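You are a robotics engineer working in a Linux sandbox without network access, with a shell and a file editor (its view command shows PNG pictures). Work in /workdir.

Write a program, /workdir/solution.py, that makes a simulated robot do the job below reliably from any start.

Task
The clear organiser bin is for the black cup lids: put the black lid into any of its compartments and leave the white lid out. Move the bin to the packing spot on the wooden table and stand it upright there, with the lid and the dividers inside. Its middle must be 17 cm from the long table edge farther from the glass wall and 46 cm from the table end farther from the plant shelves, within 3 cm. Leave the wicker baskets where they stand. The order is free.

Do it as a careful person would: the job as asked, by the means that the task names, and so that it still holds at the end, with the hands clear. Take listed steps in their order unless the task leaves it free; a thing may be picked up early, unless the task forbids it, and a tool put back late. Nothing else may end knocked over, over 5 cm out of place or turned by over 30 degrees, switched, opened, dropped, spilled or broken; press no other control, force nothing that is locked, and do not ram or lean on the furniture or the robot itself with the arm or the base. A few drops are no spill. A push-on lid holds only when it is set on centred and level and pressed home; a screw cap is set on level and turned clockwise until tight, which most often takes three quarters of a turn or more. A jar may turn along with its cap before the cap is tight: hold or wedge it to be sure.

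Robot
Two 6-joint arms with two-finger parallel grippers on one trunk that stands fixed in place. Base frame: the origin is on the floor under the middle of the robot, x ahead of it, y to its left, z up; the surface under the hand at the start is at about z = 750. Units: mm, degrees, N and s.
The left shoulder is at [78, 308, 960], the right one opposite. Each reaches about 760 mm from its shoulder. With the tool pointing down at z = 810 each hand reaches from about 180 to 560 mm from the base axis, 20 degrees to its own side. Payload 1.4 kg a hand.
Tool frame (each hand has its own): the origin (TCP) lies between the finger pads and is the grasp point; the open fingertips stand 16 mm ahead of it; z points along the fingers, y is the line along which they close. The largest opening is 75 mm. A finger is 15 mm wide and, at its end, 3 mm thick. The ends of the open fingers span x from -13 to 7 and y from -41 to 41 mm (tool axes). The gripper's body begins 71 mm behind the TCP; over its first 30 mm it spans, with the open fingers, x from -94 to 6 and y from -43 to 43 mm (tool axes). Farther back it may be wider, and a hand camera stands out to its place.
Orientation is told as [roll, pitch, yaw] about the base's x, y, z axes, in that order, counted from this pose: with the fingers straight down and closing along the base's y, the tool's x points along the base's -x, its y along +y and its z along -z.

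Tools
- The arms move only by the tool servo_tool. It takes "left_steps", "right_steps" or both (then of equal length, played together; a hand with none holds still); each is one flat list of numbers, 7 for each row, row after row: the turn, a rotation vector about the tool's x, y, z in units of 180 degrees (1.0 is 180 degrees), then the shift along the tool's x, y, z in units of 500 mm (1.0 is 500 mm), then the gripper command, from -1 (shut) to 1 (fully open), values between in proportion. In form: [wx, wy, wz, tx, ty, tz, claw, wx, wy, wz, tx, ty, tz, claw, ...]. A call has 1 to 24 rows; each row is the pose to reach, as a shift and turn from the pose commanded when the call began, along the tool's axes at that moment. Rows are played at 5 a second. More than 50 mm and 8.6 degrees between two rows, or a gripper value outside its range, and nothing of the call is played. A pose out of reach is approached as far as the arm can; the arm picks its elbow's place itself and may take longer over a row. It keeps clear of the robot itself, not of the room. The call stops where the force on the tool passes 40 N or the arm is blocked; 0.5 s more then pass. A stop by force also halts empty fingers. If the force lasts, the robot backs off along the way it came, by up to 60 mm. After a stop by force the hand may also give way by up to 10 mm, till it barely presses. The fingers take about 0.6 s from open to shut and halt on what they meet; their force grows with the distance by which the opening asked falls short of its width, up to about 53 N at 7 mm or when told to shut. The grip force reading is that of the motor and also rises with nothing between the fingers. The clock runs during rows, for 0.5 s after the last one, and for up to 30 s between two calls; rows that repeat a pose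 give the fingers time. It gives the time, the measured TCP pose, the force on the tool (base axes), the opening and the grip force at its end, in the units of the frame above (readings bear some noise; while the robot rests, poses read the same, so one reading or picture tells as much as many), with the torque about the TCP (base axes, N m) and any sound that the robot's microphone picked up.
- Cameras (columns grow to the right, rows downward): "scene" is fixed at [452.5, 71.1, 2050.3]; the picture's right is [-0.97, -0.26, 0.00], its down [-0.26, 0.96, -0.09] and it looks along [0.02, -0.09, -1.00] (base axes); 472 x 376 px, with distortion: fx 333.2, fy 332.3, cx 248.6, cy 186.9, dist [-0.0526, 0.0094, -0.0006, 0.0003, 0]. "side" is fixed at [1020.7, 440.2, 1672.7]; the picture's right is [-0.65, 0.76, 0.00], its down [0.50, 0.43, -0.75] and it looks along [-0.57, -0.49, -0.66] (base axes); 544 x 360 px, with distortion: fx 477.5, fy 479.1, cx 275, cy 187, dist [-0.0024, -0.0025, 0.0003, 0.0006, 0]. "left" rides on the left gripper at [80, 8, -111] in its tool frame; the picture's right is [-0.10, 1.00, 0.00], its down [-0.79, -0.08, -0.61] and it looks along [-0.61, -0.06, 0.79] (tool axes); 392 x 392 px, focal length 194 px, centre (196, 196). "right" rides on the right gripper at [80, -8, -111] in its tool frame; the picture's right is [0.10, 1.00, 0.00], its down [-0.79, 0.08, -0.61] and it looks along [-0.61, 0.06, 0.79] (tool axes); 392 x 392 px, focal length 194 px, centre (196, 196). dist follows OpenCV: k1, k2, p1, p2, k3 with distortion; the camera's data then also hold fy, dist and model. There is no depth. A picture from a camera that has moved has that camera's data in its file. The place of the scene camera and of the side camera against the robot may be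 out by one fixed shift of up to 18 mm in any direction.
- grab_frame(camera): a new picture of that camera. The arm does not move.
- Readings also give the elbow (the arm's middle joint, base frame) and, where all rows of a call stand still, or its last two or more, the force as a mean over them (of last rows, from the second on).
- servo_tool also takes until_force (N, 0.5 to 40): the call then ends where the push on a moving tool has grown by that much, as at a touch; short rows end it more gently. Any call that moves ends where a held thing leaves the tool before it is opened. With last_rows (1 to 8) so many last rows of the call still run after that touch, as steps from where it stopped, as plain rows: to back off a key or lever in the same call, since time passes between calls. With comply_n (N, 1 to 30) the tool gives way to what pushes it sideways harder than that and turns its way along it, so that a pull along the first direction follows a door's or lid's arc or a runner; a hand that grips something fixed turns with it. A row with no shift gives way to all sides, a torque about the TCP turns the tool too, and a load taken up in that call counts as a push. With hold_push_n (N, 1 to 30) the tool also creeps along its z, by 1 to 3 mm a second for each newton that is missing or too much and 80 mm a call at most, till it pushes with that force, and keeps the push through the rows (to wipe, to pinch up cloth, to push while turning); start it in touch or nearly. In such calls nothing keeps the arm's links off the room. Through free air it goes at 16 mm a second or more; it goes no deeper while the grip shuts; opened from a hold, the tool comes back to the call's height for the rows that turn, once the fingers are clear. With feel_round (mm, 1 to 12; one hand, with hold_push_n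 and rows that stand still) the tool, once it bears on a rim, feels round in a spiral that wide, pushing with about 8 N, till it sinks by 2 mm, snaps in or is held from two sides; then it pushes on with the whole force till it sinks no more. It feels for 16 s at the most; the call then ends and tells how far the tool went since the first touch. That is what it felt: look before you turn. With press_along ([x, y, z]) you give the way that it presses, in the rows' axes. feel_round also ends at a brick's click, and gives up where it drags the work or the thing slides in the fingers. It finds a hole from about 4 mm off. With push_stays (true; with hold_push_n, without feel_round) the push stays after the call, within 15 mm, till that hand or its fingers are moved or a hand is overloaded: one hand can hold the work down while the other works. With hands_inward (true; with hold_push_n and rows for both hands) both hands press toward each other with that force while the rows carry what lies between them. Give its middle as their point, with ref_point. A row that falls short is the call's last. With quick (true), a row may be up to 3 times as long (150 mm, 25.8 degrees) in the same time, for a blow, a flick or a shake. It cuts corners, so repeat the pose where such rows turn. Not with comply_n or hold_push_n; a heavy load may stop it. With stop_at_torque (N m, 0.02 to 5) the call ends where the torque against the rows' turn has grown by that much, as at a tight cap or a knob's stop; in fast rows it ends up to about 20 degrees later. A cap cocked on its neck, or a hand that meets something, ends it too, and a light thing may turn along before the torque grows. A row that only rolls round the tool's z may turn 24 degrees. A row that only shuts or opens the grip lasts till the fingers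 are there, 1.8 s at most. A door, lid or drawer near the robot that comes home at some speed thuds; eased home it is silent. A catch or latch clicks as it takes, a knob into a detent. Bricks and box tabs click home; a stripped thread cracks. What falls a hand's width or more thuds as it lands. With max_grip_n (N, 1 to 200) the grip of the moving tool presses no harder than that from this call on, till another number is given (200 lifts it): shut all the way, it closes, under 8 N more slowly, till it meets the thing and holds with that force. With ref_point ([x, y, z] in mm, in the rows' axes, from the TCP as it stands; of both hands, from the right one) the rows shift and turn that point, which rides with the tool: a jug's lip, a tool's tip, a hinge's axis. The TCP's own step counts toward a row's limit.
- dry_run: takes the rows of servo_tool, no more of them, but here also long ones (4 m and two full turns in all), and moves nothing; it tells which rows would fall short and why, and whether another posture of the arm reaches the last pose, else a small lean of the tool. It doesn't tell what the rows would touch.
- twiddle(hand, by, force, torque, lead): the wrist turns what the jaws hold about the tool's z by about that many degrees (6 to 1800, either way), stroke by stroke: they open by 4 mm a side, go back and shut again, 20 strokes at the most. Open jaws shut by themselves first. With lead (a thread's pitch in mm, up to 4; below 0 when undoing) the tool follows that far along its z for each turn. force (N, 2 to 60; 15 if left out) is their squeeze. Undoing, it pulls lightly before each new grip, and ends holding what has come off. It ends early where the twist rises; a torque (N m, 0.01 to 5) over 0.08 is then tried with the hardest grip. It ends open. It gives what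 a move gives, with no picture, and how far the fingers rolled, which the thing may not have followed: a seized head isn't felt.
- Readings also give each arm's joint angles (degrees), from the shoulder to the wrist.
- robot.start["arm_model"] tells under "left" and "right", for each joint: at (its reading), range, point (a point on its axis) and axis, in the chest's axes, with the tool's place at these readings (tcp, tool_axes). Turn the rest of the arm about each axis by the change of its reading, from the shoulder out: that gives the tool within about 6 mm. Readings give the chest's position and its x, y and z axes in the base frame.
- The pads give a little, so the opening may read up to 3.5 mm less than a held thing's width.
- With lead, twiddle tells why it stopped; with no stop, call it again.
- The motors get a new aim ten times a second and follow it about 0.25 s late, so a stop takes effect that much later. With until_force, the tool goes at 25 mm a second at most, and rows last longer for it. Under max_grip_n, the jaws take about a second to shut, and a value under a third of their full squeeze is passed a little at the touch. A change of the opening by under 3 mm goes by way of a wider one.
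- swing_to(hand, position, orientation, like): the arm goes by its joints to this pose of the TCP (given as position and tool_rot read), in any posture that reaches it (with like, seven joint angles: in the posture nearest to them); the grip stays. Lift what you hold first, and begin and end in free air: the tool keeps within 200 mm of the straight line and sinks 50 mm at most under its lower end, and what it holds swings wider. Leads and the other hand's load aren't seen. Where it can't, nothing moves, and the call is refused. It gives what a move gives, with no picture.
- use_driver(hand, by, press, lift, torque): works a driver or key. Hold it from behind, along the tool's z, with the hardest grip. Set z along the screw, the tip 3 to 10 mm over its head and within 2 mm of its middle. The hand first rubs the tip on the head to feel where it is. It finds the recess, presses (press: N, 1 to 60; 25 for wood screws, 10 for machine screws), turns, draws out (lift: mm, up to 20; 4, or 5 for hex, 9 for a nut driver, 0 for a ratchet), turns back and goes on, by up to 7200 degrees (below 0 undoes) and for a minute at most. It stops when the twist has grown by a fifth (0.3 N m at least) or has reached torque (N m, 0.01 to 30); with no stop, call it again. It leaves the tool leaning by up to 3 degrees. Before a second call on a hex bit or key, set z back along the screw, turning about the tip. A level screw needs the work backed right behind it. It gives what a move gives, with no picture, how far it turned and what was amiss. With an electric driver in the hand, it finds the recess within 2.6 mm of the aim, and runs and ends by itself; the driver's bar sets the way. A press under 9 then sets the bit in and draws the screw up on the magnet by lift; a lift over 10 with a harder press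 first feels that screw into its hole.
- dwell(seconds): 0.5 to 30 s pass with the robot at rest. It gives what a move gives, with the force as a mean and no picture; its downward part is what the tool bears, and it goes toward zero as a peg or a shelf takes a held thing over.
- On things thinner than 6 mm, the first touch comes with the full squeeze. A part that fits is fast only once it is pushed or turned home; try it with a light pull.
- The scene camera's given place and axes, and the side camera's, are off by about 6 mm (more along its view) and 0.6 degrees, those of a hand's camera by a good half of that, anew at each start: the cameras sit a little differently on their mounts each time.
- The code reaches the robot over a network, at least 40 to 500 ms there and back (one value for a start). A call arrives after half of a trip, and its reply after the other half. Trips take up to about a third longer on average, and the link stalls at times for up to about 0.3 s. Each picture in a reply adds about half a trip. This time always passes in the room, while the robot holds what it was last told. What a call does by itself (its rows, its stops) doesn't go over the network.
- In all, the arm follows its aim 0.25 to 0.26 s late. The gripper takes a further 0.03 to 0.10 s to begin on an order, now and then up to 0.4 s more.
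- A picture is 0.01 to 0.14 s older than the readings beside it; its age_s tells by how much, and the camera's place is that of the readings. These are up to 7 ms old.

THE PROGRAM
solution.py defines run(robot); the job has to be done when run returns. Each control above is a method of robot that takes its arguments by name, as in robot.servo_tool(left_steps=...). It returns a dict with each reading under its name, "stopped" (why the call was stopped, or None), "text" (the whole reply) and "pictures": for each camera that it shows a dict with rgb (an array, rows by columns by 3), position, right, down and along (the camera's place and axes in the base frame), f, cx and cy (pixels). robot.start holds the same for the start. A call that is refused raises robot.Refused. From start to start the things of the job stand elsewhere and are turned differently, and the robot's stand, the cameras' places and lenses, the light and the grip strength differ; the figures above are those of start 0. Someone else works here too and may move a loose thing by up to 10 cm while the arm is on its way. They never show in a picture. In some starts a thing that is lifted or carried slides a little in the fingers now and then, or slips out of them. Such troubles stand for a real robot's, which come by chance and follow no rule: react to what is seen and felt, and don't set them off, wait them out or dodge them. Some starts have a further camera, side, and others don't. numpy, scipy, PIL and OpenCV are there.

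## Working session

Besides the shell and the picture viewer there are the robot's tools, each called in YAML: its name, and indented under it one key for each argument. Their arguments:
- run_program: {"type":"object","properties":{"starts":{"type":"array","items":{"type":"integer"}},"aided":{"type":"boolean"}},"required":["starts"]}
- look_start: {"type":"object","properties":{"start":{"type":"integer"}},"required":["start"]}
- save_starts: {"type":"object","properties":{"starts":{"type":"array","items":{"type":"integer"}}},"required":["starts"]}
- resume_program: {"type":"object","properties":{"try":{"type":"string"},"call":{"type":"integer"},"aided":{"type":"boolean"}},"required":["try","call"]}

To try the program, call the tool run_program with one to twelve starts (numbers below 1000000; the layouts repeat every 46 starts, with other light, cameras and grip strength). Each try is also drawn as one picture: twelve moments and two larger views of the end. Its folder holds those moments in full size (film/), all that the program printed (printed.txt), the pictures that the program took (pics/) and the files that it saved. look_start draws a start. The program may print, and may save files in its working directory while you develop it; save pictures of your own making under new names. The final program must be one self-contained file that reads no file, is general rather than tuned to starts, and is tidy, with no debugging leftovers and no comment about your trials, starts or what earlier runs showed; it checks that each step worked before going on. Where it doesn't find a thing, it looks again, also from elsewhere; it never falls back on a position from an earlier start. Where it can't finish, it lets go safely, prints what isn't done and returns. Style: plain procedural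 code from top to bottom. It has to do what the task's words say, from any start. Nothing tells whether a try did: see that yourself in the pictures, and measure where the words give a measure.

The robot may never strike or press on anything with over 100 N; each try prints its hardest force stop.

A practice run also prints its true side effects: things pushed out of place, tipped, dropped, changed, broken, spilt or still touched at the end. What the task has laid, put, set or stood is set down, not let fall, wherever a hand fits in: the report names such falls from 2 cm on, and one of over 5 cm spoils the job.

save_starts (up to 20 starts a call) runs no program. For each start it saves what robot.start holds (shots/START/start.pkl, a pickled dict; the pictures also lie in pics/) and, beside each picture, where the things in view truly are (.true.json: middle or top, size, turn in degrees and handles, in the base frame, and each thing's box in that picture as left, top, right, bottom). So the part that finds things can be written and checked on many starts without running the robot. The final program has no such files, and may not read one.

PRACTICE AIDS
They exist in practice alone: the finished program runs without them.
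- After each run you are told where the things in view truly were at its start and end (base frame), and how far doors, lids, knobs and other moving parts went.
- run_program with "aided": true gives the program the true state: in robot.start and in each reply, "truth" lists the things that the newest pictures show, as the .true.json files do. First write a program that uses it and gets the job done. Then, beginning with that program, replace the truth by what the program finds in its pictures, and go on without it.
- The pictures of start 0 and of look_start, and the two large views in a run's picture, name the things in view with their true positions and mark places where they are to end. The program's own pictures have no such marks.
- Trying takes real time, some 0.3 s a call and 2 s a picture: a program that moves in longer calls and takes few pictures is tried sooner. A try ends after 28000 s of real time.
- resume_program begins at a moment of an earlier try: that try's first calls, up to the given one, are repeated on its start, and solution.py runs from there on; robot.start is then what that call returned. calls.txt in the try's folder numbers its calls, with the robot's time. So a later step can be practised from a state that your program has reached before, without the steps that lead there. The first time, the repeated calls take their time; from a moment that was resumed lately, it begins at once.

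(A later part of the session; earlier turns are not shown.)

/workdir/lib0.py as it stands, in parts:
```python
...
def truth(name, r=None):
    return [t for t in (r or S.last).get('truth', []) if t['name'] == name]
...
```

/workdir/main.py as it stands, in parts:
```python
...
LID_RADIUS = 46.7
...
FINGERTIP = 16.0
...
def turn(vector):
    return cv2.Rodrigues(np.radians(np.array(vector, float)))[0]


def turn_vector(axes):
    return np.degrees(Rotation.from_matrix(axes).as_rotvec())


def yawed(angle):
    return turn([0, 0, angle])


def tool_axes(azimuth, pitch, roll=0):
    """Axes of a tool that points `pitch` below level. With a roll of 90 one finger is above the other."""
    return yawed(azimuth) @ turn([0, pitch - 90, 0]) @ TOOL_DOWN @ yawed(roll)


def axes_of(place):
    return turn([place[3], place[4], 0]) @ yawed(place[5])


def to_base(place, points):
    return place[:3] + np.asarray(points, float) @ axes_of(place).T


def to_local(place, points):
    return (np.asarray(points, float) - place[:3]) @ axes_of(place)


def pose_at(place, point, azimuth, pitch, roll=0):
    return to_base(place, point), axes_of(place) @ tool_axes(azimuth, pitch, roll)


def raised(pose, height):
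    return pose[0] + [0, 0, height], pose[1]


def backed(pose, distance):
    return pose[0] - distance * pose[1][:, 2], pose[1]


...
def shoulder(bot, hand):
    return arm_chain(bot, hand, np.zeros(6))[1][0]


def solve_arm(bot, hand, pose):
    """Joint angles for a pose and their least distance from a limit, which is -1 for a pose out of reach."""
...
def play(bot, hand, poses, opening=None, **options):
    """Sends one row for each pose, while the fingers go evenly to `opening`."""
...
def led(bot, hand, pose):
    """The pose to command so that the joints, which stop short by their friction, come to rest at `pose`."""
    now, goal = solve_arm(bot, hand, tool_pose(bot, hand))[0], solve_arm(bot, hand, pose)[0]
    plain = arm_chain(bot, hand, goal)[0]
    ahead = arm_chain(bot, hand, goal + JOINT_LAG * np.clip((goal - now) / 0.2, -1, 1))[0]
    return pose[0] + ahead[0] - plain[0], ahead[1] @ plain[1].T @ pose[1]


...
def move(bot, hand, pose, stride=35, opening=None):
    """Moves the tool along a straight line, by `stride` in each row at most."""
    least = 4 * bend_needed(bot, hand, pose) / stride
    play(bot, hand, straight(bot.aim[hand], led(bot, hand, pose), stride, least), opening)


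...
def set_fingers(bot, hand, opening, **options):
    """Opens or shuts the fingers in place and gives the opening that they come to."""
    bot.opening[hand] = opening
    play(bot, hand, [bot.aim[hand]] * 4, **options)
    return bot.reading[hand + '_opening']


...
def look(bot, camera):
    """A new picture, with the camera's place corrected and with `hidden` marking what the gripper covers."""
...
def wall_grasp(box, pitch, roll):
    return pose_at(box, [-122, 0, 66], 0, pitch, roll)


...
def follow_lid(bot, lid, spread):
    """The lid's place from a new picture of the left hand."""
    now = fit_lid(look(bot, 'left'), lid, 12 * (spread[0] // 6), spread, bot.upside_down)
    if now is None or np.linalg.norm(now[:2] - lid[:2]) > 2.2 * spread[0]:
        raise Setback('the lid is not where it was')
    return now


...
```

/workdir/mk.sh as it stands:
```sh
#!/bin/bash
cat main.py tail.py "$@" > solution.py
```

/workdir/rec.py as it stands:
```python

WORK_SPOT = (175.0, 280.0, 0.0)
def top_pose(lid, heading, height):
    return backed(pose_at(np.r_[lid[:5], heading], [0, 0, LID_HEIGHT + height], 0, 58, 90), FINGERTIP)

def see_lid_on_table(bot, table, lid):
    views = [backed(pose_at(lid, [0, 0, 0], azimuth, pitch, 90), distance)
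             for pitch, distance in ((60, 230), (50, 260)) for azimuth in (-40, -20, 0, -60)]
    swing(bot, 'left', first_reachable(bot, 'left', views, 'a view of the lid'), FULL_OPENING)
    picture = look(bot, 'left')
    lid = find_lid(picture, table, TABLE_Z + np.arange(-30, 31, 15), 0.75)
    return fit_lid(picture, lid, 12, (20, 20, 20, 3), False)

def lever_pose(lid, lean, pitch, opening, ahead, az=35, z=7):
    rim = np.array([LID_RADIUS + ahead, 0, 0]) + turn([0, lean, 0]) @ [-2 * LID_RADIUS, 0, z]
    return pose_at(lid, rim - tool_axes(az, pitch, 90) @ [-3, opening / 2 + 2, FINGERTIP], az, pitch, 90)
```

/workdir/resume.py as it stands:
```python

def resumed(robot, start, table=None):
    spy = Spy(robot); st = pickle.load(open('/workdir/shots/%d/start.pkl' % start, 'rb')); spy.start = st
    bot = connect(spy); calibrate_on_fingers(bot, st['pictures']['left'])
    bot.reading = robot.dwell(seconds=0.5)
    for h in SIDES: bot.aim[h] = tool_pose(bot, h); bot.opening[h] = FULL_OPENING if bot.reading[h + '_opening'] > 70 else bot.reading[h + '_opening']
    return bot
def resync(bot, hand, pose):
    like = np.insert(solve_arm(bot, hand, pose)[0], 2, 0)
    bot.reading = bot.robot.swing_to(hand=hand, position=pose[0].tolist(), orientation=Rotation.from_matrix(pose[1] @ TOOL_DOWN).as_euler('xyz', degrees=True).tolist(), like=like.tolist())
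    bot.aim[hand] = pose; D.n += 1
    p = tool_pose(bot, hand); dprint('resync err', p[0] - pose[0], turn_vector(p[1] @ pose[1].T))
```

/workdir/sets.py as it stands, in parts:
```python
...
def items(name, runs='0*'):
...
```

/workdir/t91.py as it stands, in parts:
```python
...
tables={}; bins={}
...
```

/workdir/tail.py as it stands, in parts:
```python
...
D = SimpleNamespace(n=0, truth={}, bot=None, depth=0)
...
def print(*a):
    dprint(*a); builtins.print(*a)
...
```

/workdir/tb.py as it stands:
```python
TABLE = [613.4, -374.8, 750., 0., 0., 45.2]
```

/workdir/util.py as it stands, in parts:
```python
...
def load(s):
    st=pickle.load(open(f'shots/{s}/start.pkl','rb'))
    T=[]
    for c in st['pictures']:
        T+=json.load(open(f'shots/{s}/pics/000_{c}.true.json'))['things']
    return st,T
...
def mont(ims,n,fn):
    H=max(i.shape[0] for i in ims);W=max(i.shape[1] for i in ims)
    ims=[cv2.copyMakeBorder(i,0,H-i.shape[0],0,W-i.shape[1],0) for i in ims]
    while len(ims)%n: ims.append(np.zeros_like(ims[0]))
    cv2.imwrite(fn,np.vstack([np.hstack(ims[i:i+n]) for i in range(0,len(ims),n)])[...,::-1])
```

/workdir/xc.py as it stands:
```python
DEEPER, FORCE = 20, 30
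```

```bash
cd /workdir; wc -l e?.py x?.py xc.py t9?.py; for f in e1 e2 e3; do echo "#### $f"; cat $f.py | cut -c1-200 | head -60; done
```

```text
   18 e1.py
   34 e2.py
   21 e3.py
   52 e4.py
   40 e5.py
   34 x1.py
   27 x2.py
   47 x3.py
   26 x4.py
   29 x5.py
    9 x6.py
    4 x7.py
   13 x8.py
    8 x9.py
    1 xc.py
    1 xc.py
   11 t90.py
   33 t91.py
   16 t92.py
  424 total
#### e1

def run(robot):
    bot = connect(Spy(robot))
    for h in SIDES: rise(bot, h)
    park(bot, 'right')
    L = np.array([430., 70, 930]); ax = tool_axes(-45, 15, -32)
    swing(bot, 'left', (L + [0, 0, 60], ax), 18)
    move(bot, 'left', (L, ax))
    mid = L + ax @ [-35, 0, -35]
    m = bot.mount['right']
    for view_az, view_pitch, dist in ((45, 50, 230), (45, 62, 240), (65, 55, 240), (45, 50, 200)):
        R = tool_axes(view_az, view_pitch, 0)
        d = R @ (m['along'] - 0.35 * m['down']); d /= np.linalg.norm(d)
        p = mid - dist * d - R @ m['position']
        dprint(p, solve_arm(bot, 'right', (p, R)))
        if reachable(bot, 'right', [(p, R)]):
            swing(bot, 'right', (p + [-10, -10, 10], R)); move(bot, 'right', (p, R)); look(bot, 'right')
    look(bot, 'left')
#### e2
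def black(r):
    return [t for t in truth('cup lid', r) if abs(t['centre'][1] - 331) > 3 or t['centre'][2] > 765][0]
def look(x0):
    r = grab('left'); o = fit_lid(r['pictures']['left'], x0)
    try: t = black(r); print('   lid', np.round(o[0], 1), o[1:3], 'true', t['centre'], t['tilt'])
    except IndexError: print('   lid', np.round(o[0], 1), o[1:3])
    return o[0]
def exact(h, p, R, **kw):
    move(h, p, R, say=False, **kw); move(h, p, R, **kw)
def run(robot):
    init(robot)
    move('left', [384, 457, 960], tool(0, 80))
    L = np.array([524, 266, 850, 0, 0.])
    for pitch, hh, off, push, F in [(60, 9.5, 24, 6, 10), (60, 2, 34, 8, 10), (80, 9.5, 24, 6, 10), (40, 6, 30, 8, 10)]:
        print('TRIAL', pitch, hh, off, push, F)
        R = tool(0, pitch)
        low = R @ [6, 0, 16]; far = R @ [-4, 0, 16]
        def at(L, off, hh): return np.array([L[0] - off - far[0], L[1], L[2] + hh - low[2]])
        move('left', at(L, off + 10, hh + 45), R, grip=1)
        t = black(grab('side'))['centre']
        L = look([t[0] + 4, t[1] - 4, t[2] - 12, 0, 0])
        exact('left', at(L, off + 8, hh + 15), R)
        L = look(L)
        exact('left', at(L, off + 4, hh), R, speed=8)
        exact('left', at(L, off - push, hh), R, speed=4)
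        look(L)
        p, Rc = pose('left')
        move('left', p, Rc, grip=-1, hold=5, max_grip_n=F)
        look(L)
        move('left', p + [0, 0, 30], Rc, speed=10)
        look(L + [0, 0, 30, 0, 0]); print(black(grab('side')))
        move('left', p + [0, 0, 2], Rc, speed=10)
        move('left', pose('left')[0], Rc, grip=1, hold=3)
        move('left', p + [-10, 0, 40], Rc)
#### e3
def run(robot):
    init(robot); rng = np.random.default_rng(1); log = []
    for h, sgn in (('left', 1), ('right', -1)):
        m = robot.start['arm_model'][h]
        C = list(pose(h)); qc = np.array(m['at'])[J]
        def goq(q, hold=0):
            nonlocal qc
            n = int(max(1, np.ceil(np.abs(q - qc).max() / 4))); flat = []
            for k in list(range(1, n + 1)) + [n] * hold:
                p, R = fk(m, qc + (q - qc) * k / n)[:2]
                flat += [*(Rot.from_matrix(C[1].T @ R).as_rotvec() / np.pi), *(C[1].T @ (p - C[0]) / 500), 1]
            r = robot.servo_tool(**{h + '_steps': [float(x) for x in flat]}); C[:] = p, R; qc = q.copy()
            log.append((h, q.copy(), np.array(r[h + '_joint angles'])[J], p, R, r))
            if r['stopped']: print(r['stopped'])
        for p, R in [([330, sgn * 330, 960], tool(0, 60)), ([420, sgn * 280, 1000], tool(0, 25, 90)), ([480, sgn * 200, 1030], tool(-15 * sgn, 55, 60))]:
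            q0, e, mg = ik(m, np.array(p, float), R, qc); print(e, mg)
            goq(q0)
            for i in range(16):
                goq(q0 + rng.normal(0, 1, 6) * [1, 1, 1, 1.5, 2, 2] * (1.5 if i < 9 else 0.6), hold=3 * (i % 4 == 3))
            r = robot.dwell(seconds=3); log.append((h, qc.copy(), np.array(r[h + '_joint angles'])[J], C[0], C[1], r))
    pickle.dump((robot.start['arm_model'], log), open('log.pkl', 'wb'))
```

```bash
cd /workdir; for f in t90 t91 t92; do echo "#### $f"; cat $f.py | cut -c1-220; done; ls runs | head -40
```

```text
#### t90
import pickle, numpy as np
from types import SimpleNamespace
exec(open('main.py').read())
np.set_printoptions(precision=1,suppress=True,linewidth=200)
st=pickle.load(open('shots/1/start.pkl','rb'))
bot=connect(SimpleNamespace(start=st))
seen=np.array([600.2,84.1,757.2,-0.8,-0.6,48.]); box=np.array([588.5,86.4,749.7,0,0,44.9]); spot=np.array([447.5,113.9,750,0,0,44.8])
for roll in (90,-90):
    print(roll,[ (solve_arm(bot,'right',wall_grasp(p,roll,h))) for p in (box,spot) for h in (0,70)])
    print('  seen',[solve_arm(bot,'right',wall_grasp(seen,roll,h)) for h in (0,70)])
    print('  view',[solve_arm(bot,'right',wall_grasp(box,roll,170,p)) for p in (75,65,55)])
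#### t91
import pickle, json, glob, numpy as np
from types import SimpleNamespace
exec(open('main.py').read())
np.set_printoptions(precision=1,suppress=True,linewidth=200)
st=pickle.load(open('shots/1/start.pkl','rb'))
bot=connect(SimpleNamespace(start=st))
tables={}; bins={}
for f in glob.glob('shots/*/pics/000_scene.true.json'):
    T=json.load(open(f))['things']; t=[x for x in T if x['name']=='wooden table']; b=[x for x in T if x['name']=='clear organiser bin']
    if not t or not b: continue
    t=t[0]; yaw=t['yaw']+90; o=np.array(t['top'],float)-yawed(yaw)@[440,710,0]
    tables[(round(o[0]),round(o[1]),yaw)]=np.r_[o,0,0,yaw]; bins[tuple(b[0]['centre'])]=np.r_[b[0]['centre'][:2],750,0,0,yaw]
for y in (368,509),(438,438): pass
def pivot_pose(lid, lean, pitch, opening=24, ahead=0):
    rim=np.array([LID_RADIUS+ahead,0,0])+turn([0,lean,0])@[-2*LID_RADIUS,0,7]
    return pose_at(lid, rim-tool_axes(0,pitch,90)@[1,opening/2+2,FINGERTIP],0,pitch,90)
if __name__=='__main__':
  for k,table in sorted(tables.items(),key=lambda kv:kv[0][::-1]):
    out=[]
    for (x,y,yaw) in ((170,460,0),(190,380,0),(190,300,0),(230,400,20),(230,300,20)):
        box=np.r_[to_base(table,(x,y,0)),0,0,table[5]+yaw]
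        lid=np.r_[to_base(box,(0,227,0)),0,0,box[5]-90]
        P=[backed(pivot_pose(lid,0,72),60)]+[pivot_pose(lid,62*s,72-44*s,24,30*s) for s in (0,.33,.66,1)]
        out.append(round(min(solve_arm(bot,'left',p)[1] for p in P)))
    print(k,to_local(table,shoulder(bot,'left')),out)
  print()
  res=[]
  for k,box in bins.items():
    row=[]
    for pitch in (85,78,70,60):
        row.append(round(max(min(solve_arm(bot,'right',backed(wall_grasp(box,roll,0,pitch),d))[1] for d in (0,70)) for roll in (90,-90))))
    res.append((row,k,box[5]))
  for r in sorted(res)[:8]: print(r)
#### t92
exec(open('t91.py').read().split("if __name__")[0])
def pivot_pose(lid, az, lean, pitch, opening=24, ahead=0):
    rim=np.array([LID_RADIUS+ahead,0,0])+turn([0,lean,0])@[-2*LID_RADIUS,0,7]
    return pose_at(lid, rim-tool_axes(az,pitch,90)@[1,opening/2+2,FINGERTIP],az,pitch,90)
for x,y,yaw in ((170,460,0),(170,380,0),(170,300,0),(190,300,10),(170,240,0),(190,250,10)):
    for az in (0,15,30,45):
      ms=[];mr=[]
      for k,table in sorted(tables.items(),key=lambda kv:kv[0][::-1]):
        if k[:2] in ((230,-710),(180,-660),(230,-660),(230,-610),(280,-660)): continue
        box=np.r_[to_base(table,(x,y,0)),0,0,table[5]+yaw]
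        lid=np.r_[to_base(box,(0,227,0)),0,0,box[5]-90]
        P=[backed(pivot_pose(lid,az,0,68),60)]+[pivot_pose(lid,az,62*s,68-38*s,24,30*s) for s in (0,.5,1)]
        ms.append(round(min(solve_arm(bot,'left',p)[1] for p in P)))
        box[:3]=to_base(box,(0,-40,0))
        mr.append(round(max(min(solve_arm(bot,'right',backed(wall_grasp(box,roll,0,85),d))[1] for d in (0,70)) for roll in (90,-90))))
      print(x,y,yaw,az,ms,mr)
002_start1
004_start0
005_start0
006_start2
006_start6
007_start13
007_start24
007_start7
008_start12
008_start3
008_start34
008_start9
009_start12
009_start29
009_start3
009_start9
010_start12
010_start29
010_start3
010_start9
011_start3
012_start3
013_start12
014_start0
014_start1
014_start12
014_start29
014_start3
014_start9
015_start29
016_start0
016_start1
016_start12
016_start29
016_start3
016_start32
016_start6
016_start9
017_start12
018_start6
```

```bash
cd /workdir; cat runs/052_start400/log.txt | cut -c1-200 | sed 's/  */ /g'; tail -32 runs/052_start400/calls.txt | cut -c1-150; cat showg.py
```

```text
 TRUE clear organiser bin [554.0, -55.0, 838.0] yaw -42.0 tilt 0 [750.0, 926.0]
 shift [ 6.4 -0.7 -6. ] 0.95
 1 swing_to left [-1.2 0.8 -3.8]
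resync err [-1.2 0.8 -3.8] [0.4 0.4 0. ]
 TRUE black [379.0, 135.0, 759.0] yaw 164.0 tilt 0 [750.0, 769.0]
 3 fit_lid [382.5 141.3 749.5 2.4 1.2 -42. ]
 4 249s move left 5 p [375.3, 142.8, 796.5] F [-0.4, -1.2, 1.9] open 0.2 32.7 q [ 41 21 136 -2 108 -60] 
 err [0.2 2.4 0.8] [ 0. -0.2 0.2]
 5 fit_lid [381.4 140.1 749.2 2.5 1.1 -42. ]
 6 252s move left 3 p [377.5, 139.1, 784.3] F [1.4, -0.4, 4.5] open 0.2 32.4 q [ 42 24 136 -6 109 -60] 
 err [ 3.9 -0.7 5.8] [-0.6 -1.3 0.2]
 7 254s move left 6 p [407.1, 115.0, 784.4] F [-3.8, 4.3, 5.0] open 0.2 32.7 q [ 42 30 126 -1 110 -60] 
 err [3.8 1.9 7.7] [ 0.7 -1.5 0.5]
 8 255s move left 3 p [403.0, 114.4, 802.6] F [0.4, 0.5, -2.6] open 0.2 32.2 q [ 42 27 124 5 109 -60] 
 err [-0.8 2.5 -2.1] [0.8 0.2 0.2]
 TRUE black [412.0, 110.0, 759.0] yaw 165.0 tilt 0 [750.0, 769.0]
 TRUE clear organiser bin [569.0, -65.0, 838.0] yaw -41.0 tilt 0 [750.0, 926.0]
 9 fit_lid [414.1 112.2 749.7 2.3 0.9 -42. ]
 10 260s move left 7 p [357.0, 154.7, 798.4] F [0.8, 1.1, 0.8] open 0.2 32.4 q [ 44 19 149 -20 115 -61] 
 err [-2. -0.5 -1.4] [ 0.3 0.3 -0.4]
 11 fit_lid [414.5 114.5 750.1 2.1 0.8 -42. ]
 12 262s move left 3 p [362.0, 155.9, 777.1] F [-1.8, 1.0, 2.8] open 0.2 32.9 q [ 44 25 148 -27 115 -62] 
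 err [-0.4 1. -0.7] [ 0.5 0.1 -0.1]
 13 fit_lid [414.8 116. 750.1 2. 0.6 -42. ]
MARK 13 array([414.8, 116. , 750.1, 2. , 0.6, -42. ])
 14 264s move left 3 p [364.8, 154.6, 767.4] F [-1.9, 0.2, 2.2] open 0.2 32.8 q [ 44 28 148 -30 115 -62] 
 err [0. 0.1 0.8] [ 0.2 -0.1 0.1]
 16 267s move left 5 p [376.6, 145.7, 768.8] F [-3.2, 1.4, 2.6] open 0.2 32.6 q [ 43 29 144 -27 115 -62] 
 err [-2.3 4. 0.8] [1. 0.1 0.3]
 TRUE black [417.0, 107.0, 759.0] yaw 164.0 tilt 0 [750.0, 769.0]
 18 270s run left 5 p [377.7, 144.0, 779.3] F [-0.9, 1.0, -2.5] open 0.2 32.5 q [ 43 27 143 -22 115 -62] 
 TRUE black [418.0, 106.0, 765.0] yaw 164.0 tilt 6 [748.0, 781.0]
 20 272s run left 5 p [382.5, 139.8, 799.0] F [-2.3, 2.4, -2.5] open 0.2 32.6 q [ 43 23 140 -14 115 -62] 
 TRUE black [421.0, 103.0, 774.0] yaw 165.0 tilt 19 [744.0, 804.0]
 22 275s run left 5 p [391.2, 123.7, 810.8] F [0.8, 1.4, -1.6] open 20.0 0.1 q [ 44 22 137 -13 114 -61] 
 TRUE black [417.0, 106.0, 759.0] yaw 164.0 tilt 0 [750.0, 769.0]
 24 278s run left 5 p [404.8, 109.4, 824.1] F [0.6, 0.1, 2.6] open 20.0 0.1 q [ 46 24 140 -27 120 -64] 
 26 280s run left 4 p [418.9, 97.6, 831.7] F [-3.3, 1.9, 4.3] open 20.0 0.0 q [ 48 29 139 -39 125 -68] 
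 28 283s set_fingers left 4 p [417.2, 99.3, 829.3] F [0.9, -0.2, 0.3] open 50.1 0.0 q [ 48 29 139 -38 125 -68] 
 TRUE clear organiser bin [576.0, -69.0, 838.0] yaw -41.0 tilt 0 [750.0, 926.0]
126 243.5 s grab_frame
127 242.9 s grab_frame
128 244.6 s dwell
129 245.8 s swing_to
130 246.3 s grab_frame
131 249.2 s servo_tool
132 249.6 s grab_frame
133 251.6 s servo_tool
134 253.7 s servo_tool
135 255.2 s servo_tool
136 255.6 s grab_frame
137 259.9 s servo_tool
138 260.3 s grab_frame
139 262.3 s servo_tool
140 262.7 s grab_frame
141 264.5 s servo_tool
142 264.9 s grab_frame
143 267.0 s servo_tool
144 267.4 s grab_frame
145 269.6 s servo_tool
146 270.1 s grab_frame
147 272.3 s servo_tool
148 272.7 s grab_frame
149 274.9 s servo_tool
150 275.3 s grab_frame
151 277.7 s servo_tool
152 278.1 s grab_frame
153 280.1 s servo_tool
154 280.6 s grab_frame
155 283.1 s servo_tool
156 283.6 s grab_frame
157 284.3 s grab_frame
import sys,glob
from util import *
sc=float(sys.argv[1]); n=int(sys.argv[2]); ims=[]
for pat in sys.argv[3:]:
    for f in sorted(glob.glob('runs/'+pat+'.pkl')):
        im=pickle.load(open(f,'rb'))['pic']['rgb']; im=np.uint8(255*(im/255.)**0.8)
        im=cv2.resize(im,None,fx=sc,fy=sc,interpolation=cv2.INTER_CUBIC)
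        cv2.putText(im,f[5:-4],(5,18),0,0.5,(255,255,0),1); ims.append(im)
mont(ims,n,'v/a.png'); print(len(ims))
```

View /workdir/runs/052_start400/film.png

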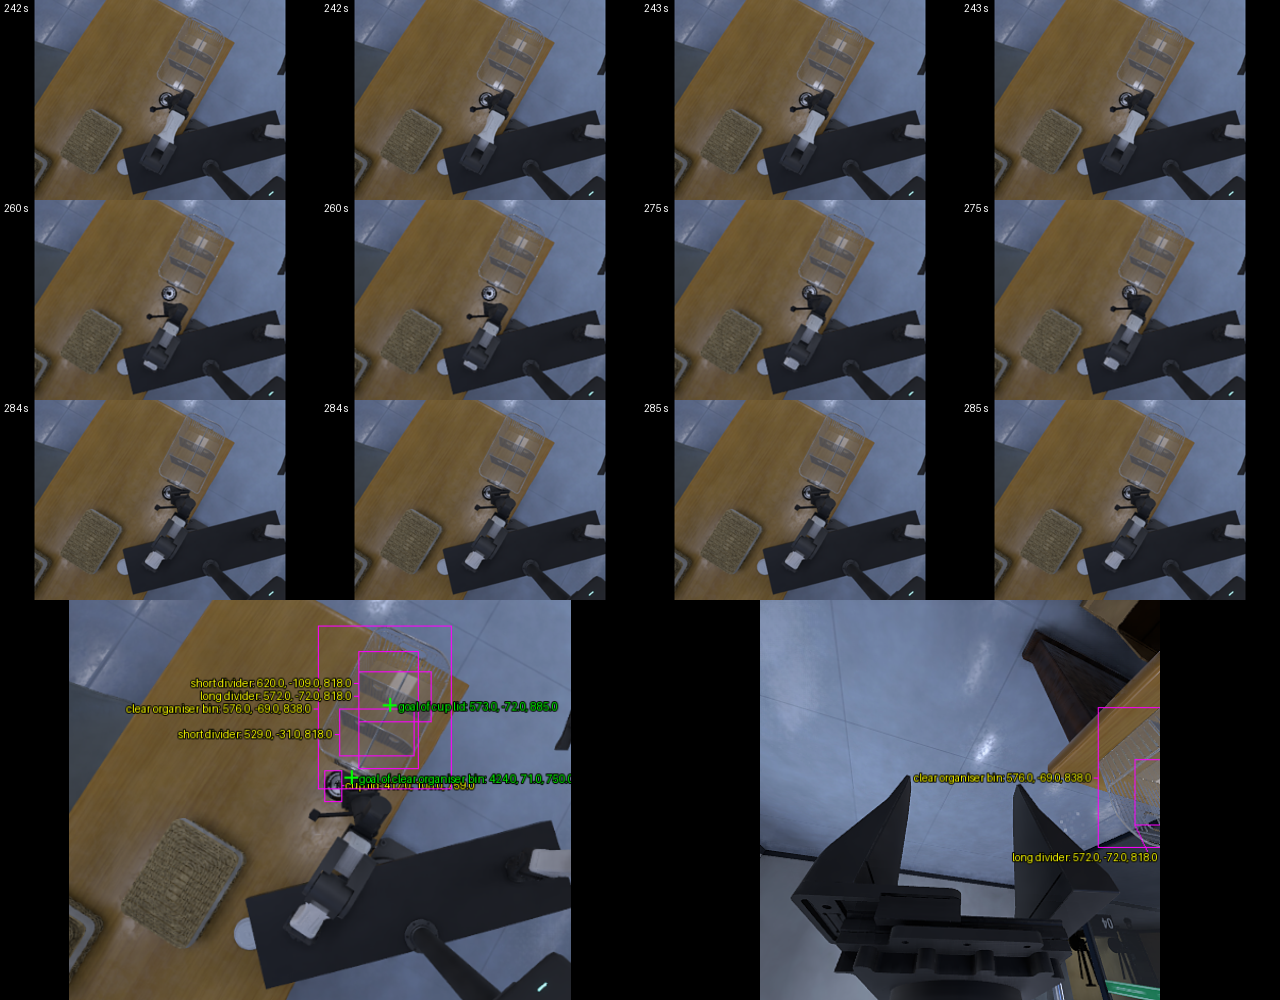

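```bash
cd /workdir; cat > t93.py <<'EOF'
exec(open('t91.py').read().split("if __name__")[0])
from multiprocessing import Pool
def lever_pose(lid, lean, pitch, opening, ahead, az=0, z=5):
    rim = np.array([LID_RADIUS + ahead, 0, 0]) + turn([0, lean, 0]) @ [-2 * LID_RADIUS, 0, z]
    return pose_at(lid, rim - tool_axes(az, pitch, 90) @ [-3, opening / 2 + 2, FINGERTIP], az, pitch, 90)
T=[t for k,t in sorted(tables.items(),key=lambda kv:kv[0][::-1])]
def job(a):
    x,y,yaw=a; ms=[];mr=[];pl=[]
    for table in T:
        box=np.r_[to_base(table,(x,y,0)),0,0,table[5]+yaw]
        lid=np.r_[to_base(box,(0,228,0)),0,0,box[5]-90]
        P=[raised(lever_pose(lid,0,48,0,-20),40),lever_pose(lid,0,48,0,-20),lever_pose(lid,45,48,0,30),lever_pose(lid,62,30,22,40),lever_pose(lid,45,45,50,60)]
        ms.append(round(min(solve_arm(bot,'left',p)[1] for p in P)))
        pl.append(round(to_base(box,[(-124,172,0),(-112,190,0),(-124,-172,0)])[:,0].min()))
        b2=box.copy(); b2[:3]=to_base(box,(0,-30,0))
        mr.append(round(max(min(solve_arm(bot,'right',backed(wall_grasp(b,pitch,roll),d))[1] for d in (0,70) for b in (box,b2)) for roll in (90,-90) for pitch in (85,70))))
    return a,ms,mr,min(pl)
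if __name__=='__main__':
    for t in T: print(t, to_local(t,shoulder(bot,'left')), to_local(t,shoulder(bot,'right')))
    with Pool(4) as p:
        for a,ms,mr,pl in p.map(job,list(product((200,240,280),(260,320,380,440),(0,15,30)))): print(a,'L',ms,'R',mr,pl)
EOF
nproc; time python t93.py
```

```text
2
[ 180. -710.  750.    0.    0.    0.] [-120.1 1010.1  169.1] [-120.1  410.1  169.1]
[ 230. -710.  750.    0.    0.    0.] [-170.1 1010.1  169.1] [-170.1  410.1  169.1]
[ 280. -710.  750.    0.    0.    0.] [-220.1 1010.1  169.1] [-220.1  410.1  169.1]
[ 180. -660.  750.    0.    0.    0.] [-120.1  960.1  169.1] [-120.1  360.1  169.1]
[ 230. -660.  750.    0.    0.    0.] [-170.1  960.1  169.1] [-170.1  360.1  169.1]
[ 280. -660.  750.    0.    0.    0.] [-220.1  960.1  169.1] [-220.1  360.1  169.1]
[ 180. -610.  750.    0.    0.    0.] [-120.1  910.1  169.1] [-120.1  310.1  169.1]
[ 230. -610.  750.    0.    0.    0.] [-170.1  910.1  169.1] [-170.1  310.1  169.1]
[ 280. -610.  750.    0.    0.    0.] [-220.1  910.1  169.1] [-220.1  310.1  169.1]
[ 628.9 -375.2  750.     0.     0.    45. ] [ 75.1 879.8 169.1] [-349.1  455.6  169.1]
[ 664.9 -339.2  750.     0.     0.    45. ] [ 24.2 879.8 169.1] [-400.   455.6  169.1]
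[ 558.9 -304.2  750.     0.     0.    45. ] [ 74.4 780.1 169.1] [-349.8  355.9  169.1]
[ 628.9 -304.2  750.     0.     0.    45. ] [ 24.9 829.6 169.1] [-399.3  405.4  169.1]
[ 593.9 -269.2  750.     0.     0.    45. ] [ 24.9 780.1 169.1] [-399.3  355.9  169.1]
(200, 260, 0) L [-1, -1, -1, -1, -1, -1, -1, -1, -1, 11, 2, -1, -1, -1] R [37, 39, 47, 34, 38, 40, 28, 38, 38, 43, 37, 48, 43, 45] 256
(200, 260, 15) L [20, 15, 11, 17, 12, 8, 14, 8, 3, 17, 17, -1, 6, -1] R [41, 43, 43, 37, 42, 47, 35, 37, 44, 27, -1, 41, 27, 35] 216
(200, 260, 30) L [36, 34, 31, 36, 33, 30, 35, 31, 28, 39, 33, 19, 22, 12] R [32, 32, 30, 37, 38, 37, 38, 43, 42, -1, -1, 25, -1, -1] 187
(200, 320, 0) L [-1, -1, -1, -1, -1, -1, -1, -1, -1, 3, -1, -1, -1, -1] R [33, 39, 39, 27, 37, 39, 24, 34, 35, 48, 43, 39, 44, 38] 256
(200, 320, 15) L [17, 11, 7, 13, 7, 2, 8, 2, -1, 4, 4, -1, -1, -1] R [37, 40, 48, 34, 38, 43, 29, 39, 37, 37, 29, 47, 36, 41] 216
(200, 320, 30) L [36, 32, 29, 34, 31, 28, 25, 29, 24, 26, 20, 10, 9, 1] R [38, 39, 38, 36, 43, 43, 37, 38, 47, 16, -1, 34, 6, 25] 187
(200, 380, 0) L [-1, -1, -1, -1, -1, -1, -1, -1, -1, -1, -1, -1, -1, -1] R [26, 36, 39, 24, 34, 35, 27, 37, 39, 45, 43, 34, 37, 33] 218
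(200, 380, 15) L [12, 6, 1, 7, 1, -1, -1, -1, -1, -1, -1, -1, -1, -1] R [33, 38, 41, 28, 39, 38, 26, 37, 39, 43, 37, 51, 42, 45] 211
(200, 380, 30) L [34, 31, 27, 22, 27, 23, 11, 17, 18, 16, 7, -1, -1, -1] R [36, 43, 44, 36, 37, 48, 32, 38, 43, 29, 13, 40, 26, 32] 187
(200, 440, 0) L [-1, -1, -1, -1, -1, -1, -1, -1, -1, -1, -1, -1, -1, -1] R [24, 35, 37, 28, 38, 38, 34, 38, 40, 37, 36, 42, 34, 40] 176
(200, 440, 15) L [5, -1, -1, -1, -1, -1, -1, -1, -1, -1, -1, -1, -1, -1] R [28, 39, 38, 26, 37, 39, 29, 38, 34, 48, 43, 43, 46, 43] 169
(200, 440, 30) L [20, 25, 22, 9, 15, 17, -1, 6, 10, 6, -1, -1, -1, -1] R [35, 37, 47, 32, 38, 43, 32, 39, 41, 36, 28, 44, 33, 37] 177
(240, 260, 0) L [-1, -1, -1, -1, -1, -1, -1, -1, -1, 3, -1, -1, -1, -1] R [37, 46, 52, 38, 38, 48, 36, 39, 43, 38, 23, 46, 36, 41] 296
(240, 260, 15) L [16, 12, 8, 13, 8, 4, 9, 4, 0, 17, 19, -1, 8, -1] R [42, 43, 42, 40, 47, 47, 38, 42, 51, 14, -1, 36, -1, 25] 256
(240, 260, 30) L [34, 31, 29, 33, 30, 27, 32, 29, 24, 34, 31, 13, 19, 8] R [32, 31, 28, 38, 37, 35, 42, 42, 41, -1, -1, 10, -1, -1] 227
(240, 320, 0) L [-1, -1, -1, -1, -1, -1, -1, -1, -1, -1, -1, -1, -1, -1] R [39, 38, 47, 35, 39, 42, 32, 35, 34, 45, 37, 38, 42, 37] 289
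(240, 320, 15) L [12, 8, 4, 8, 3, -1, 3, -1, -1, 3, 6, -1, -1, -1] R [39, 48, 47, 38, 40, 51, 37, 38, 47, 31, -1, 42, 28, 35] 256
(240, 320, 30) L [33, 30, 27, 32, 28, 24, 28, 25, 20, 21, 17, 2, 5, -1] R [39, 38, 36, 43, 43, 42, 37, 46, 46, -1, -1, 27, -1, -1] 227
(240, 380, 0) L [-1, -1, -1, -1, -1, -1, -1, -1, -1, -1, -1, -1, -1, -1] R [34, 39, 42, 32, 35, 34, 35, 39, 42, 43, 42, 33, 36, 32] 246
(240, 380, 15) L [7, 2, -1, 2, -1, -1, -1, -1, -1, -1, -1, -1, -1, -1] R [38, 39, 50, 37, 38, 46, 35, 39, 44, 39, 30, 47, 36, 39] 239
(240, 380, 30) L [31, 28, 23, 26, 24, 19, 15, 20, 14, 9, 3, -1, -1, -1] R [42, 44, 43, 37, 45, 47, 38, 41, 50, 20, -1, 34, -1, 17] 227
(240, 440, 0) L [-1, -1, -1, -1, -1, -1, -1, -1, -1, -1, -1, -1, -1, -1] R [32, 37, 36, 36, 39, 43, 39, 38, 48, 36, 35, 41, 34, 39] 204
(240, 440, 15) L [0, -1, -1, -1, -1, -1, -1, -1, -1, -1, -1, -1, -1, -1] R [36, 38, 45, 35, 39, 44, 37, 34, 35, 44, 36, 43, 40, 42] 197
(240, 440, 30) L [24, 24, 18, 14, 18, 13, 5, 11, 5, -1, -1, -1, -1, -1] R [37, 44, 48, 38, 40, 51, 39, 39, 51, 30, -1, 39, 20, 28] 205
(280, 260, 0) L [-1, -1, -1, -1, -1, -1, -1, -1, -1, -1, -1, -1, -1, -1] R [44, 52, 50, 38, 46, 51, 39, 41, 43, 31, 8, 43, 13, 29] 336
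(280, 260, 15) L [13, 9, 5, 9, 5, 1, 5, 1, -1, 18, 20, -1, 12, 3] R [43, 42, 39, 47, 47, 45, 40, 50, 49, -1, -1, 29, -1, -1] 296
(280, 260, 30) L [32, 29, 26, 31, 28, 24, 29, 25, 21, 31, 30, 8, 18, 6] R [31, 29, 23, 37, 36, 32, 43, 41, 38, -1, -1, -1, -1, -1] 267
(280, 320, 0) L [-1, -1, -1, -1, -1, -1, -1, -1, -1, -1, -1, -1, -1, -1] R [38, 45, 49, 39, 40, 42, 35, 35, 34, 39, 16, 37, 32, 37] 317
(280, 320, 15) L [9, 4, 1, 4, -1, -1, -1, -1, -1, 5, 11, -1, 2, -1] R [46, 48, 46, 38, 49, 50, 38, 44, 53, 16, -1, 36, -1, 7] 296
(280, 320, 30) L [31, 28, 23, 29, 25, 20, 26, 21, 16, 17, 16, -1, 4, -1] R [39, 37, 33, 43, 42, 39, 44, 47, 44, -1, -1, -1, -1, -1] 267
(280, 380, 0) L [-1, -1, -1, -1, -1, -1, -1, -1, -1, -1, -1, -1, -1, -1] R [39, 39, 40, 35, 35, 34, 39, 40, 42, 42, 33, 33, 35, 32] 275
(280, 380, 15) L [3, -1, -1, -1, -1, -1, -1, -1, -1, -1, 1, -1, -1, -1] R [37, 48, 51, 38, 44, 53, 39, 41, 45, 32, 1, 41, 12, 24] 268
(280, 380, 30) L [29, 24, 19, 26, 20, 15, 21, 15, 10, 4, 2, -1, -1, -1] R [44, 43, 40, 43, 47, 44, 39, 51, 48, -1, -1, 25, -1, -1] 267
(280, 440, 0) L [-1, -1, -1, -1, -1, -1, -1, -1, -1, -1, -1, -1, -1, -1] R [37, 37, 35, 39, 41, 43, 38, 46, 51, 35, 34, 40, 33, 37] 232
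(280, 440, 15) L [-1, -1, -1, -1, -1, -1, -1, -1, -1, -1, -1, -1, -1, -1] R [39, 43, 52, 39, 41, 44, 35, 34, 36, 38, 15, 43, 26, 31] 225
(280, 440, 30) L [25, 19, 14, 19, 14, 9, 11, 6, 2, -1, -1, -1, -1, -1] R [42, 48, 45, 38, 50, 49, 38, 49, 51, 13, -1, 31, -1, -1] 233
real	3m4.733s
user	5m52.608s
sys	0m0.477s
```

```bash
cd /workdir; cat > y3.py <<'EOF'

def tilted(lid, lean, ahead):
    pivot = to_base(lid, [LID_RADIUS + ahead, 0, 0])
    axes = axes_of(lid) @ turn([0, lean, 0])
    return np.r_[pivot - LID_RADIUS * axes[:, 0], turn_vector(axes @ yawed(-lid[5]))[:2], lid[5]]

def run(robot):
    bot = resumed(robot, 400); bot.opening['left'] = 0
    D.truth['white'] = dict(centre=[56, 467, 759])
    table = np.array(TABLE); bot.table_yaw = table[5]
    lid = np.array([414.8, 116., 750.1, 2., 0.6, -42.])
    p0 = 48
    resync(bot, 'left', raised(lever_pose(lid, 0, p0, 0, -12), 14))
    lid = follow_lid(bot, lid, (5, 5, 4, 1))
    push, more = 22, 14
    move(bot, 'left', lever_pose(lid, 0, p0, 0, -6, z=4), 5)
    look(bot, 'left')
    move(bot, 'left', lever_pose(lid, 0, p0, 0, push, z=5), 4)
    look(bot, 'left')
    for leans in ((3, 6, 9, 12, 15), (18, 21, 24, 27, 30), (33, 36, 39, 42, 45)):
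        play(bot, 'left', [led(bot, 'left', lever_pose(lid, a, p0, 0, push + more * a / 45, z=5)) for a in leans])
        look(bot, 'left')
    set_fingers(bot, 'left', 22)
    look(bot, 'left')
    for leans, pitches in (((53, 54, 55, 56), (45, 42, 39, 36)), ((58, 60, 62), (34, 32, 30))):
        play(bot, 'left', [led(bot, 'left', lever_pose(lid, a, p, 22, push + more, z=5)) for a, p in zip(leans, pitches)])
        look(bot, 'left')
    set_fingers(bot, 'left', 50)
    look(bot, 'left'); look(bot, 'scene')
EOF
./mk.sh resume.py rec.py y3.py tb.py
```

```text
(no output)
```

resume_program:
  try: "052_start400"
  call: 140
  aided: true

```text
start 400: the program ran to its end; ended at 290 s after 22 calls; force stops 0; side effects: organiser is still touched; picture: runs/054_start400/film.png
truly, at the start (base frame, mm): cup lid middle [247.0, 488.0, 863.0], turned -45.0 degrees; clear organiser bin middle [541.0, 122.0, 838.0], turned -45.0 degrees; wooden table top [438.0, 438.0, 750.0], turned -45.0 degrees; large basket lid middle [247.0, 601.0, 849.0], turned -45.0 degrees; large lidded basket middle [247.0, 601.0, 797.0], turned -45.0 degrees; cup lid middle [56.0, 467.0, 759.0], turned -45.0 degrees; medium basket lid middle [163.0, 1039.0, 844.0], turned -45.0 degrees; small lidded basket middle [157.0, 1045.0, 888.0], turned -39.0 degrees; short divider middle [582.0, 78.0, 818.0], turned 45.0 degrees; medium lidded basket middle [163.0, 1039.0, 795.0], turned -45.0 degrees; long divider middle [537.0, 119.0, 818.0], turned -45.0 degrees
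truly, at the end (base frame, mm): cup lid middle [424.0, 102.0, 759.0], turned 164.0 degrees; clear organiser bin middle [583.0, -75.0, 838.0], turned -41.0 degrees; wooden table top [438.0, 438.0, 750.0], turned -45.0 degrees; short divider middle [537.0, -36.0, 818.0], turned 49.0 degrees; long divider middle [579.0, -78.0, 818.0], turned -41.0 degrees; short divider middle [627.0, -115.0, 818.0], turned 49.0 degrees
```

```bash
cd /workdir; cat runs/054_start400/log.txt | cut -c1-200 | sed 's/  */ /g'; python showg.py 1 4 '054_start400/g0*left'
```

```text
 TRUE clear organiser bin [569.0, -65.0, 838.0] yaw -41.0 tilt 0 [750.0, 926.0]
 TRUE black [56.0, 467.0, 759.0] yaw -45.0 tilt 0 [750.0, 769.0]
 shift [ 6.4 -0.7 -6. ] 0.95
 1 swing_to left [ 1.3 -1.1 -0.2]
resync err [ 1.3 -1.1 -0.2] [ 0.2 -0.1 0. ]
 TRUE black [412.0, 110.0, 759.0] yaw 165.0 tilt 0 [750.0, 769.0]
 3 fit_lid [414.8 116.1 750. 2. 0.6 -42. ]
 4 268s move left 5 p [363.6, 155.1, 766.4] F [-1.4, 0.7, 1.4] open 0.0 32.7 q [ 44 28 148 -31 114 -62] 
 err [-0.4 -0.2 -0. ] [ 0.1 -0. 0. ]
 6 271s move left 7 p [382.5, 144.1, 767.3] F [-4.2, 3.5, 5.0] open 0.0 32.5 q [ 43 31 142 -27 115 -62] 
 err [-2.3 7.6 0.7] [ 1.5 -0.2 0.6]
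 TRUE black [423.0, 105.0, 760.0] yaw 162.0 tilt 0 [750.0, 769.0]
 TRUE clear organiser bin [574.0, -69.0, 838.0] yaw -41.0 tilt 0 [750.0, 926.0]
 8 274s run left 5 p [383.2, 139.8, 782.5] F [-1.1, 2.2, -3.4] open 0.0 32.7 q [ 43 27 140 -18 115 -62] 
 TRUE black [424.0, 103.0, 767.0] yaw 164.0 tilt 9 [747.0, 786.0]
 10 276s run left 5 p [402.6, 119.4, 810.6] F [0.4, -0.3, -3.9] open 0.0 32.8 q [ 43 24 135 -13 115 -62] 
 TRUE black [424.0, 102.0, 759.0] yaw 164.0 tilt 0 [750.0, 769.0]
 TRUE clear organiser bin [576.0, -70.0, 838.0] yaw -41.0 tilt 0 [750.0, 926.0]
 12 279s run left 5 p [418.5, 105.6, 828.1] F [-0.1, 0.6, -2.8] open 0.0 32.7 q [ 43 24 129 -7 114 -62] 
 14 282s set_fingers left 4 p [417.6, 106.0, 827.8] F [0.2, 0.2, -2.3] open 22.0 0.1 q [ 43 24 129 -6 114 -62] 
 TRUE clear organiser bin [578.0, -71.0, 838.0] yaw -41.0 tilt 0 [750.0, 926.0]
 16 284s run left 4 p [421.5, 95.7, 828.5] F [-0.3, 0.3, 2.2] open 22.0 0.1 q [ 46 27 135 -28 121 -65] 
 18 286s run left 3 p [426.3, 91.3, 830.1] F [-1.5, 1.8, 1.8] open 22.0 0.0 q [ 47 30 137 -38 125 -68] 
 20 289s set_fingers left 4 p [424.6, 92.4, 826.7] F [0.3, -0.6, 1.0] open 50.0 0.1 q [ 47 31 137 -38 125 -68] 
 TRUE clear organiser bin [583.0, -75.0, 838.0] yaw -41.0 tilt 0 [750.0, 926.0]
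10
```

View /workdir/v/a.png

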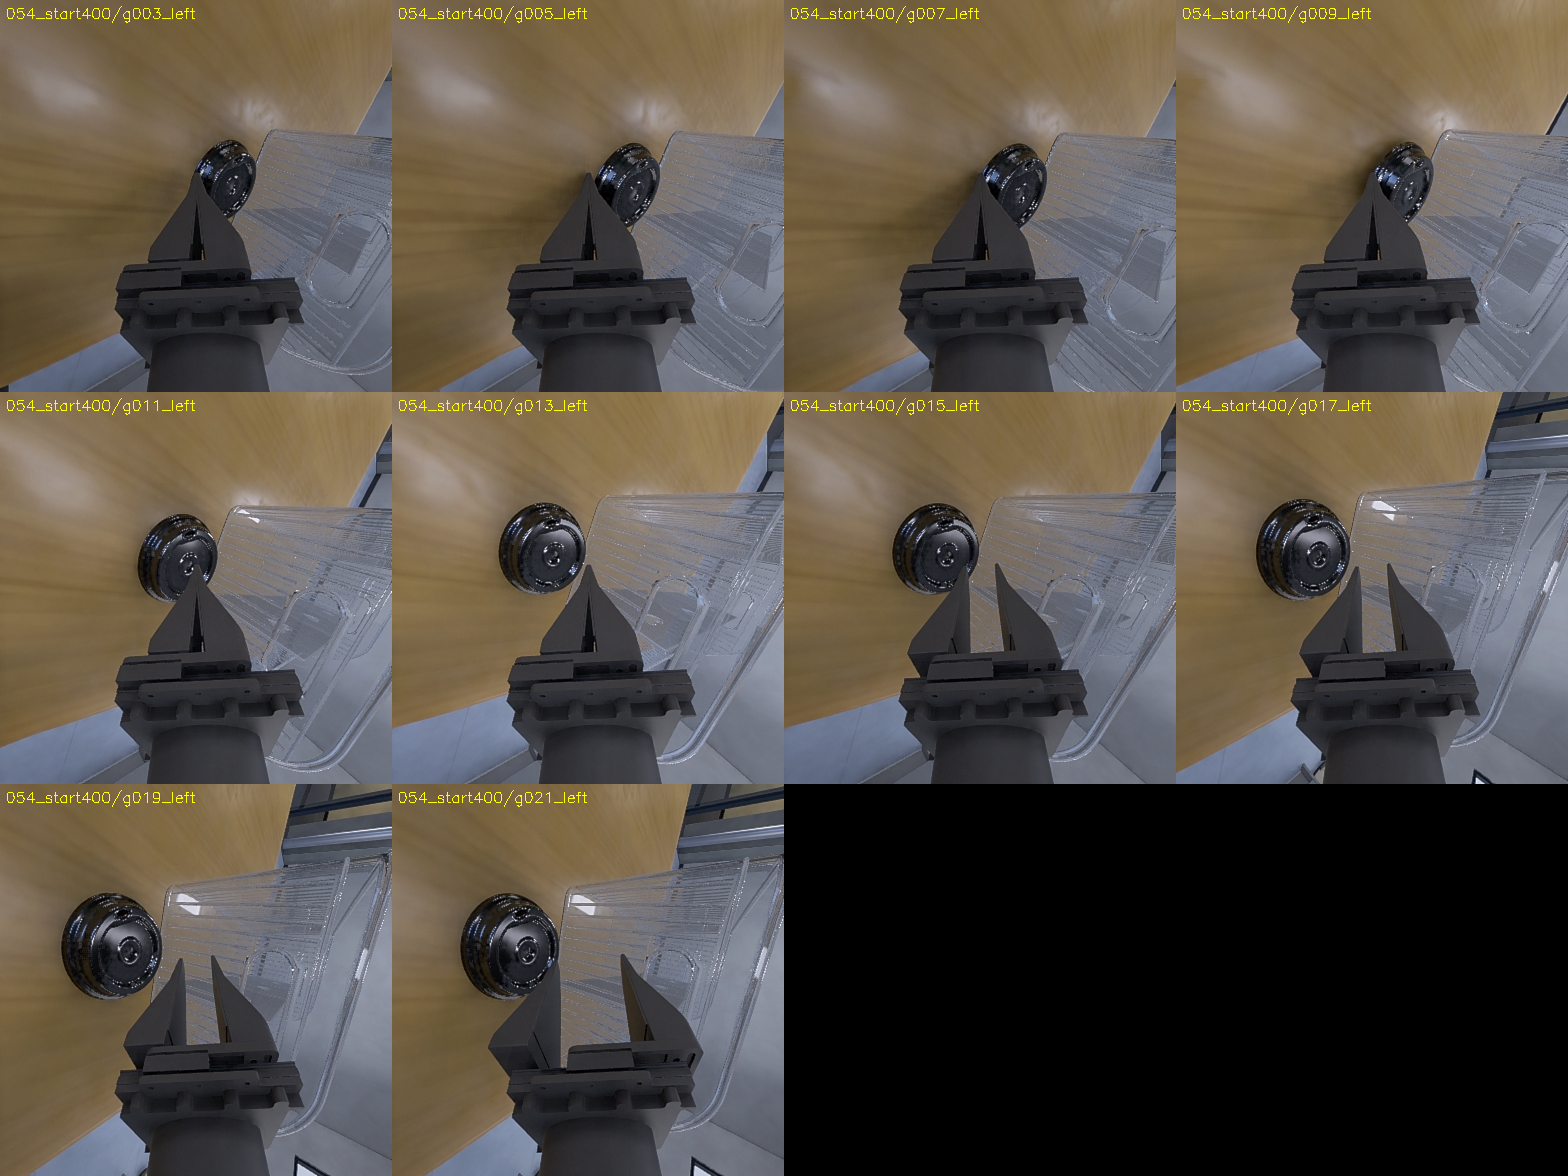

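```bash
cd /workdir; cat > zoom.py <<'EOF'
import sys,glob
from util import *
x0,y0,w,sc,n=[int(a) for a in sys.argv[1:6]]; ims=[]
for pat in sys.argv[6:]:
    for f in sorted(glob.glob('runs/'+pat+'.pkl')):
        im=pickle.load(open(f,'rb'))['pic']['rgb'][y0:y0+w,x0:x0+w]; im=np.uint8(255*(im/255.)**0.6)
        im=cv2.resize(im,None,fx=sc,fy=sc,interpolation=cv2.INTER_CUBIC)
        cv2.putText(im,f[5:-4],(5,18),0,0.5,(255,255,0),1); ims.append(im)
mont(ims,n,'v/a.png'); print(len(ims))
EOF
python zoom.py 160 125 120 4 3 '054_start400/g00[579]*left' '052_start400/g0{17,19,21}*left' '052_start400/g017*left' '052_start400/g019*left' '052_start400/g021*left'
```

```text
6
```

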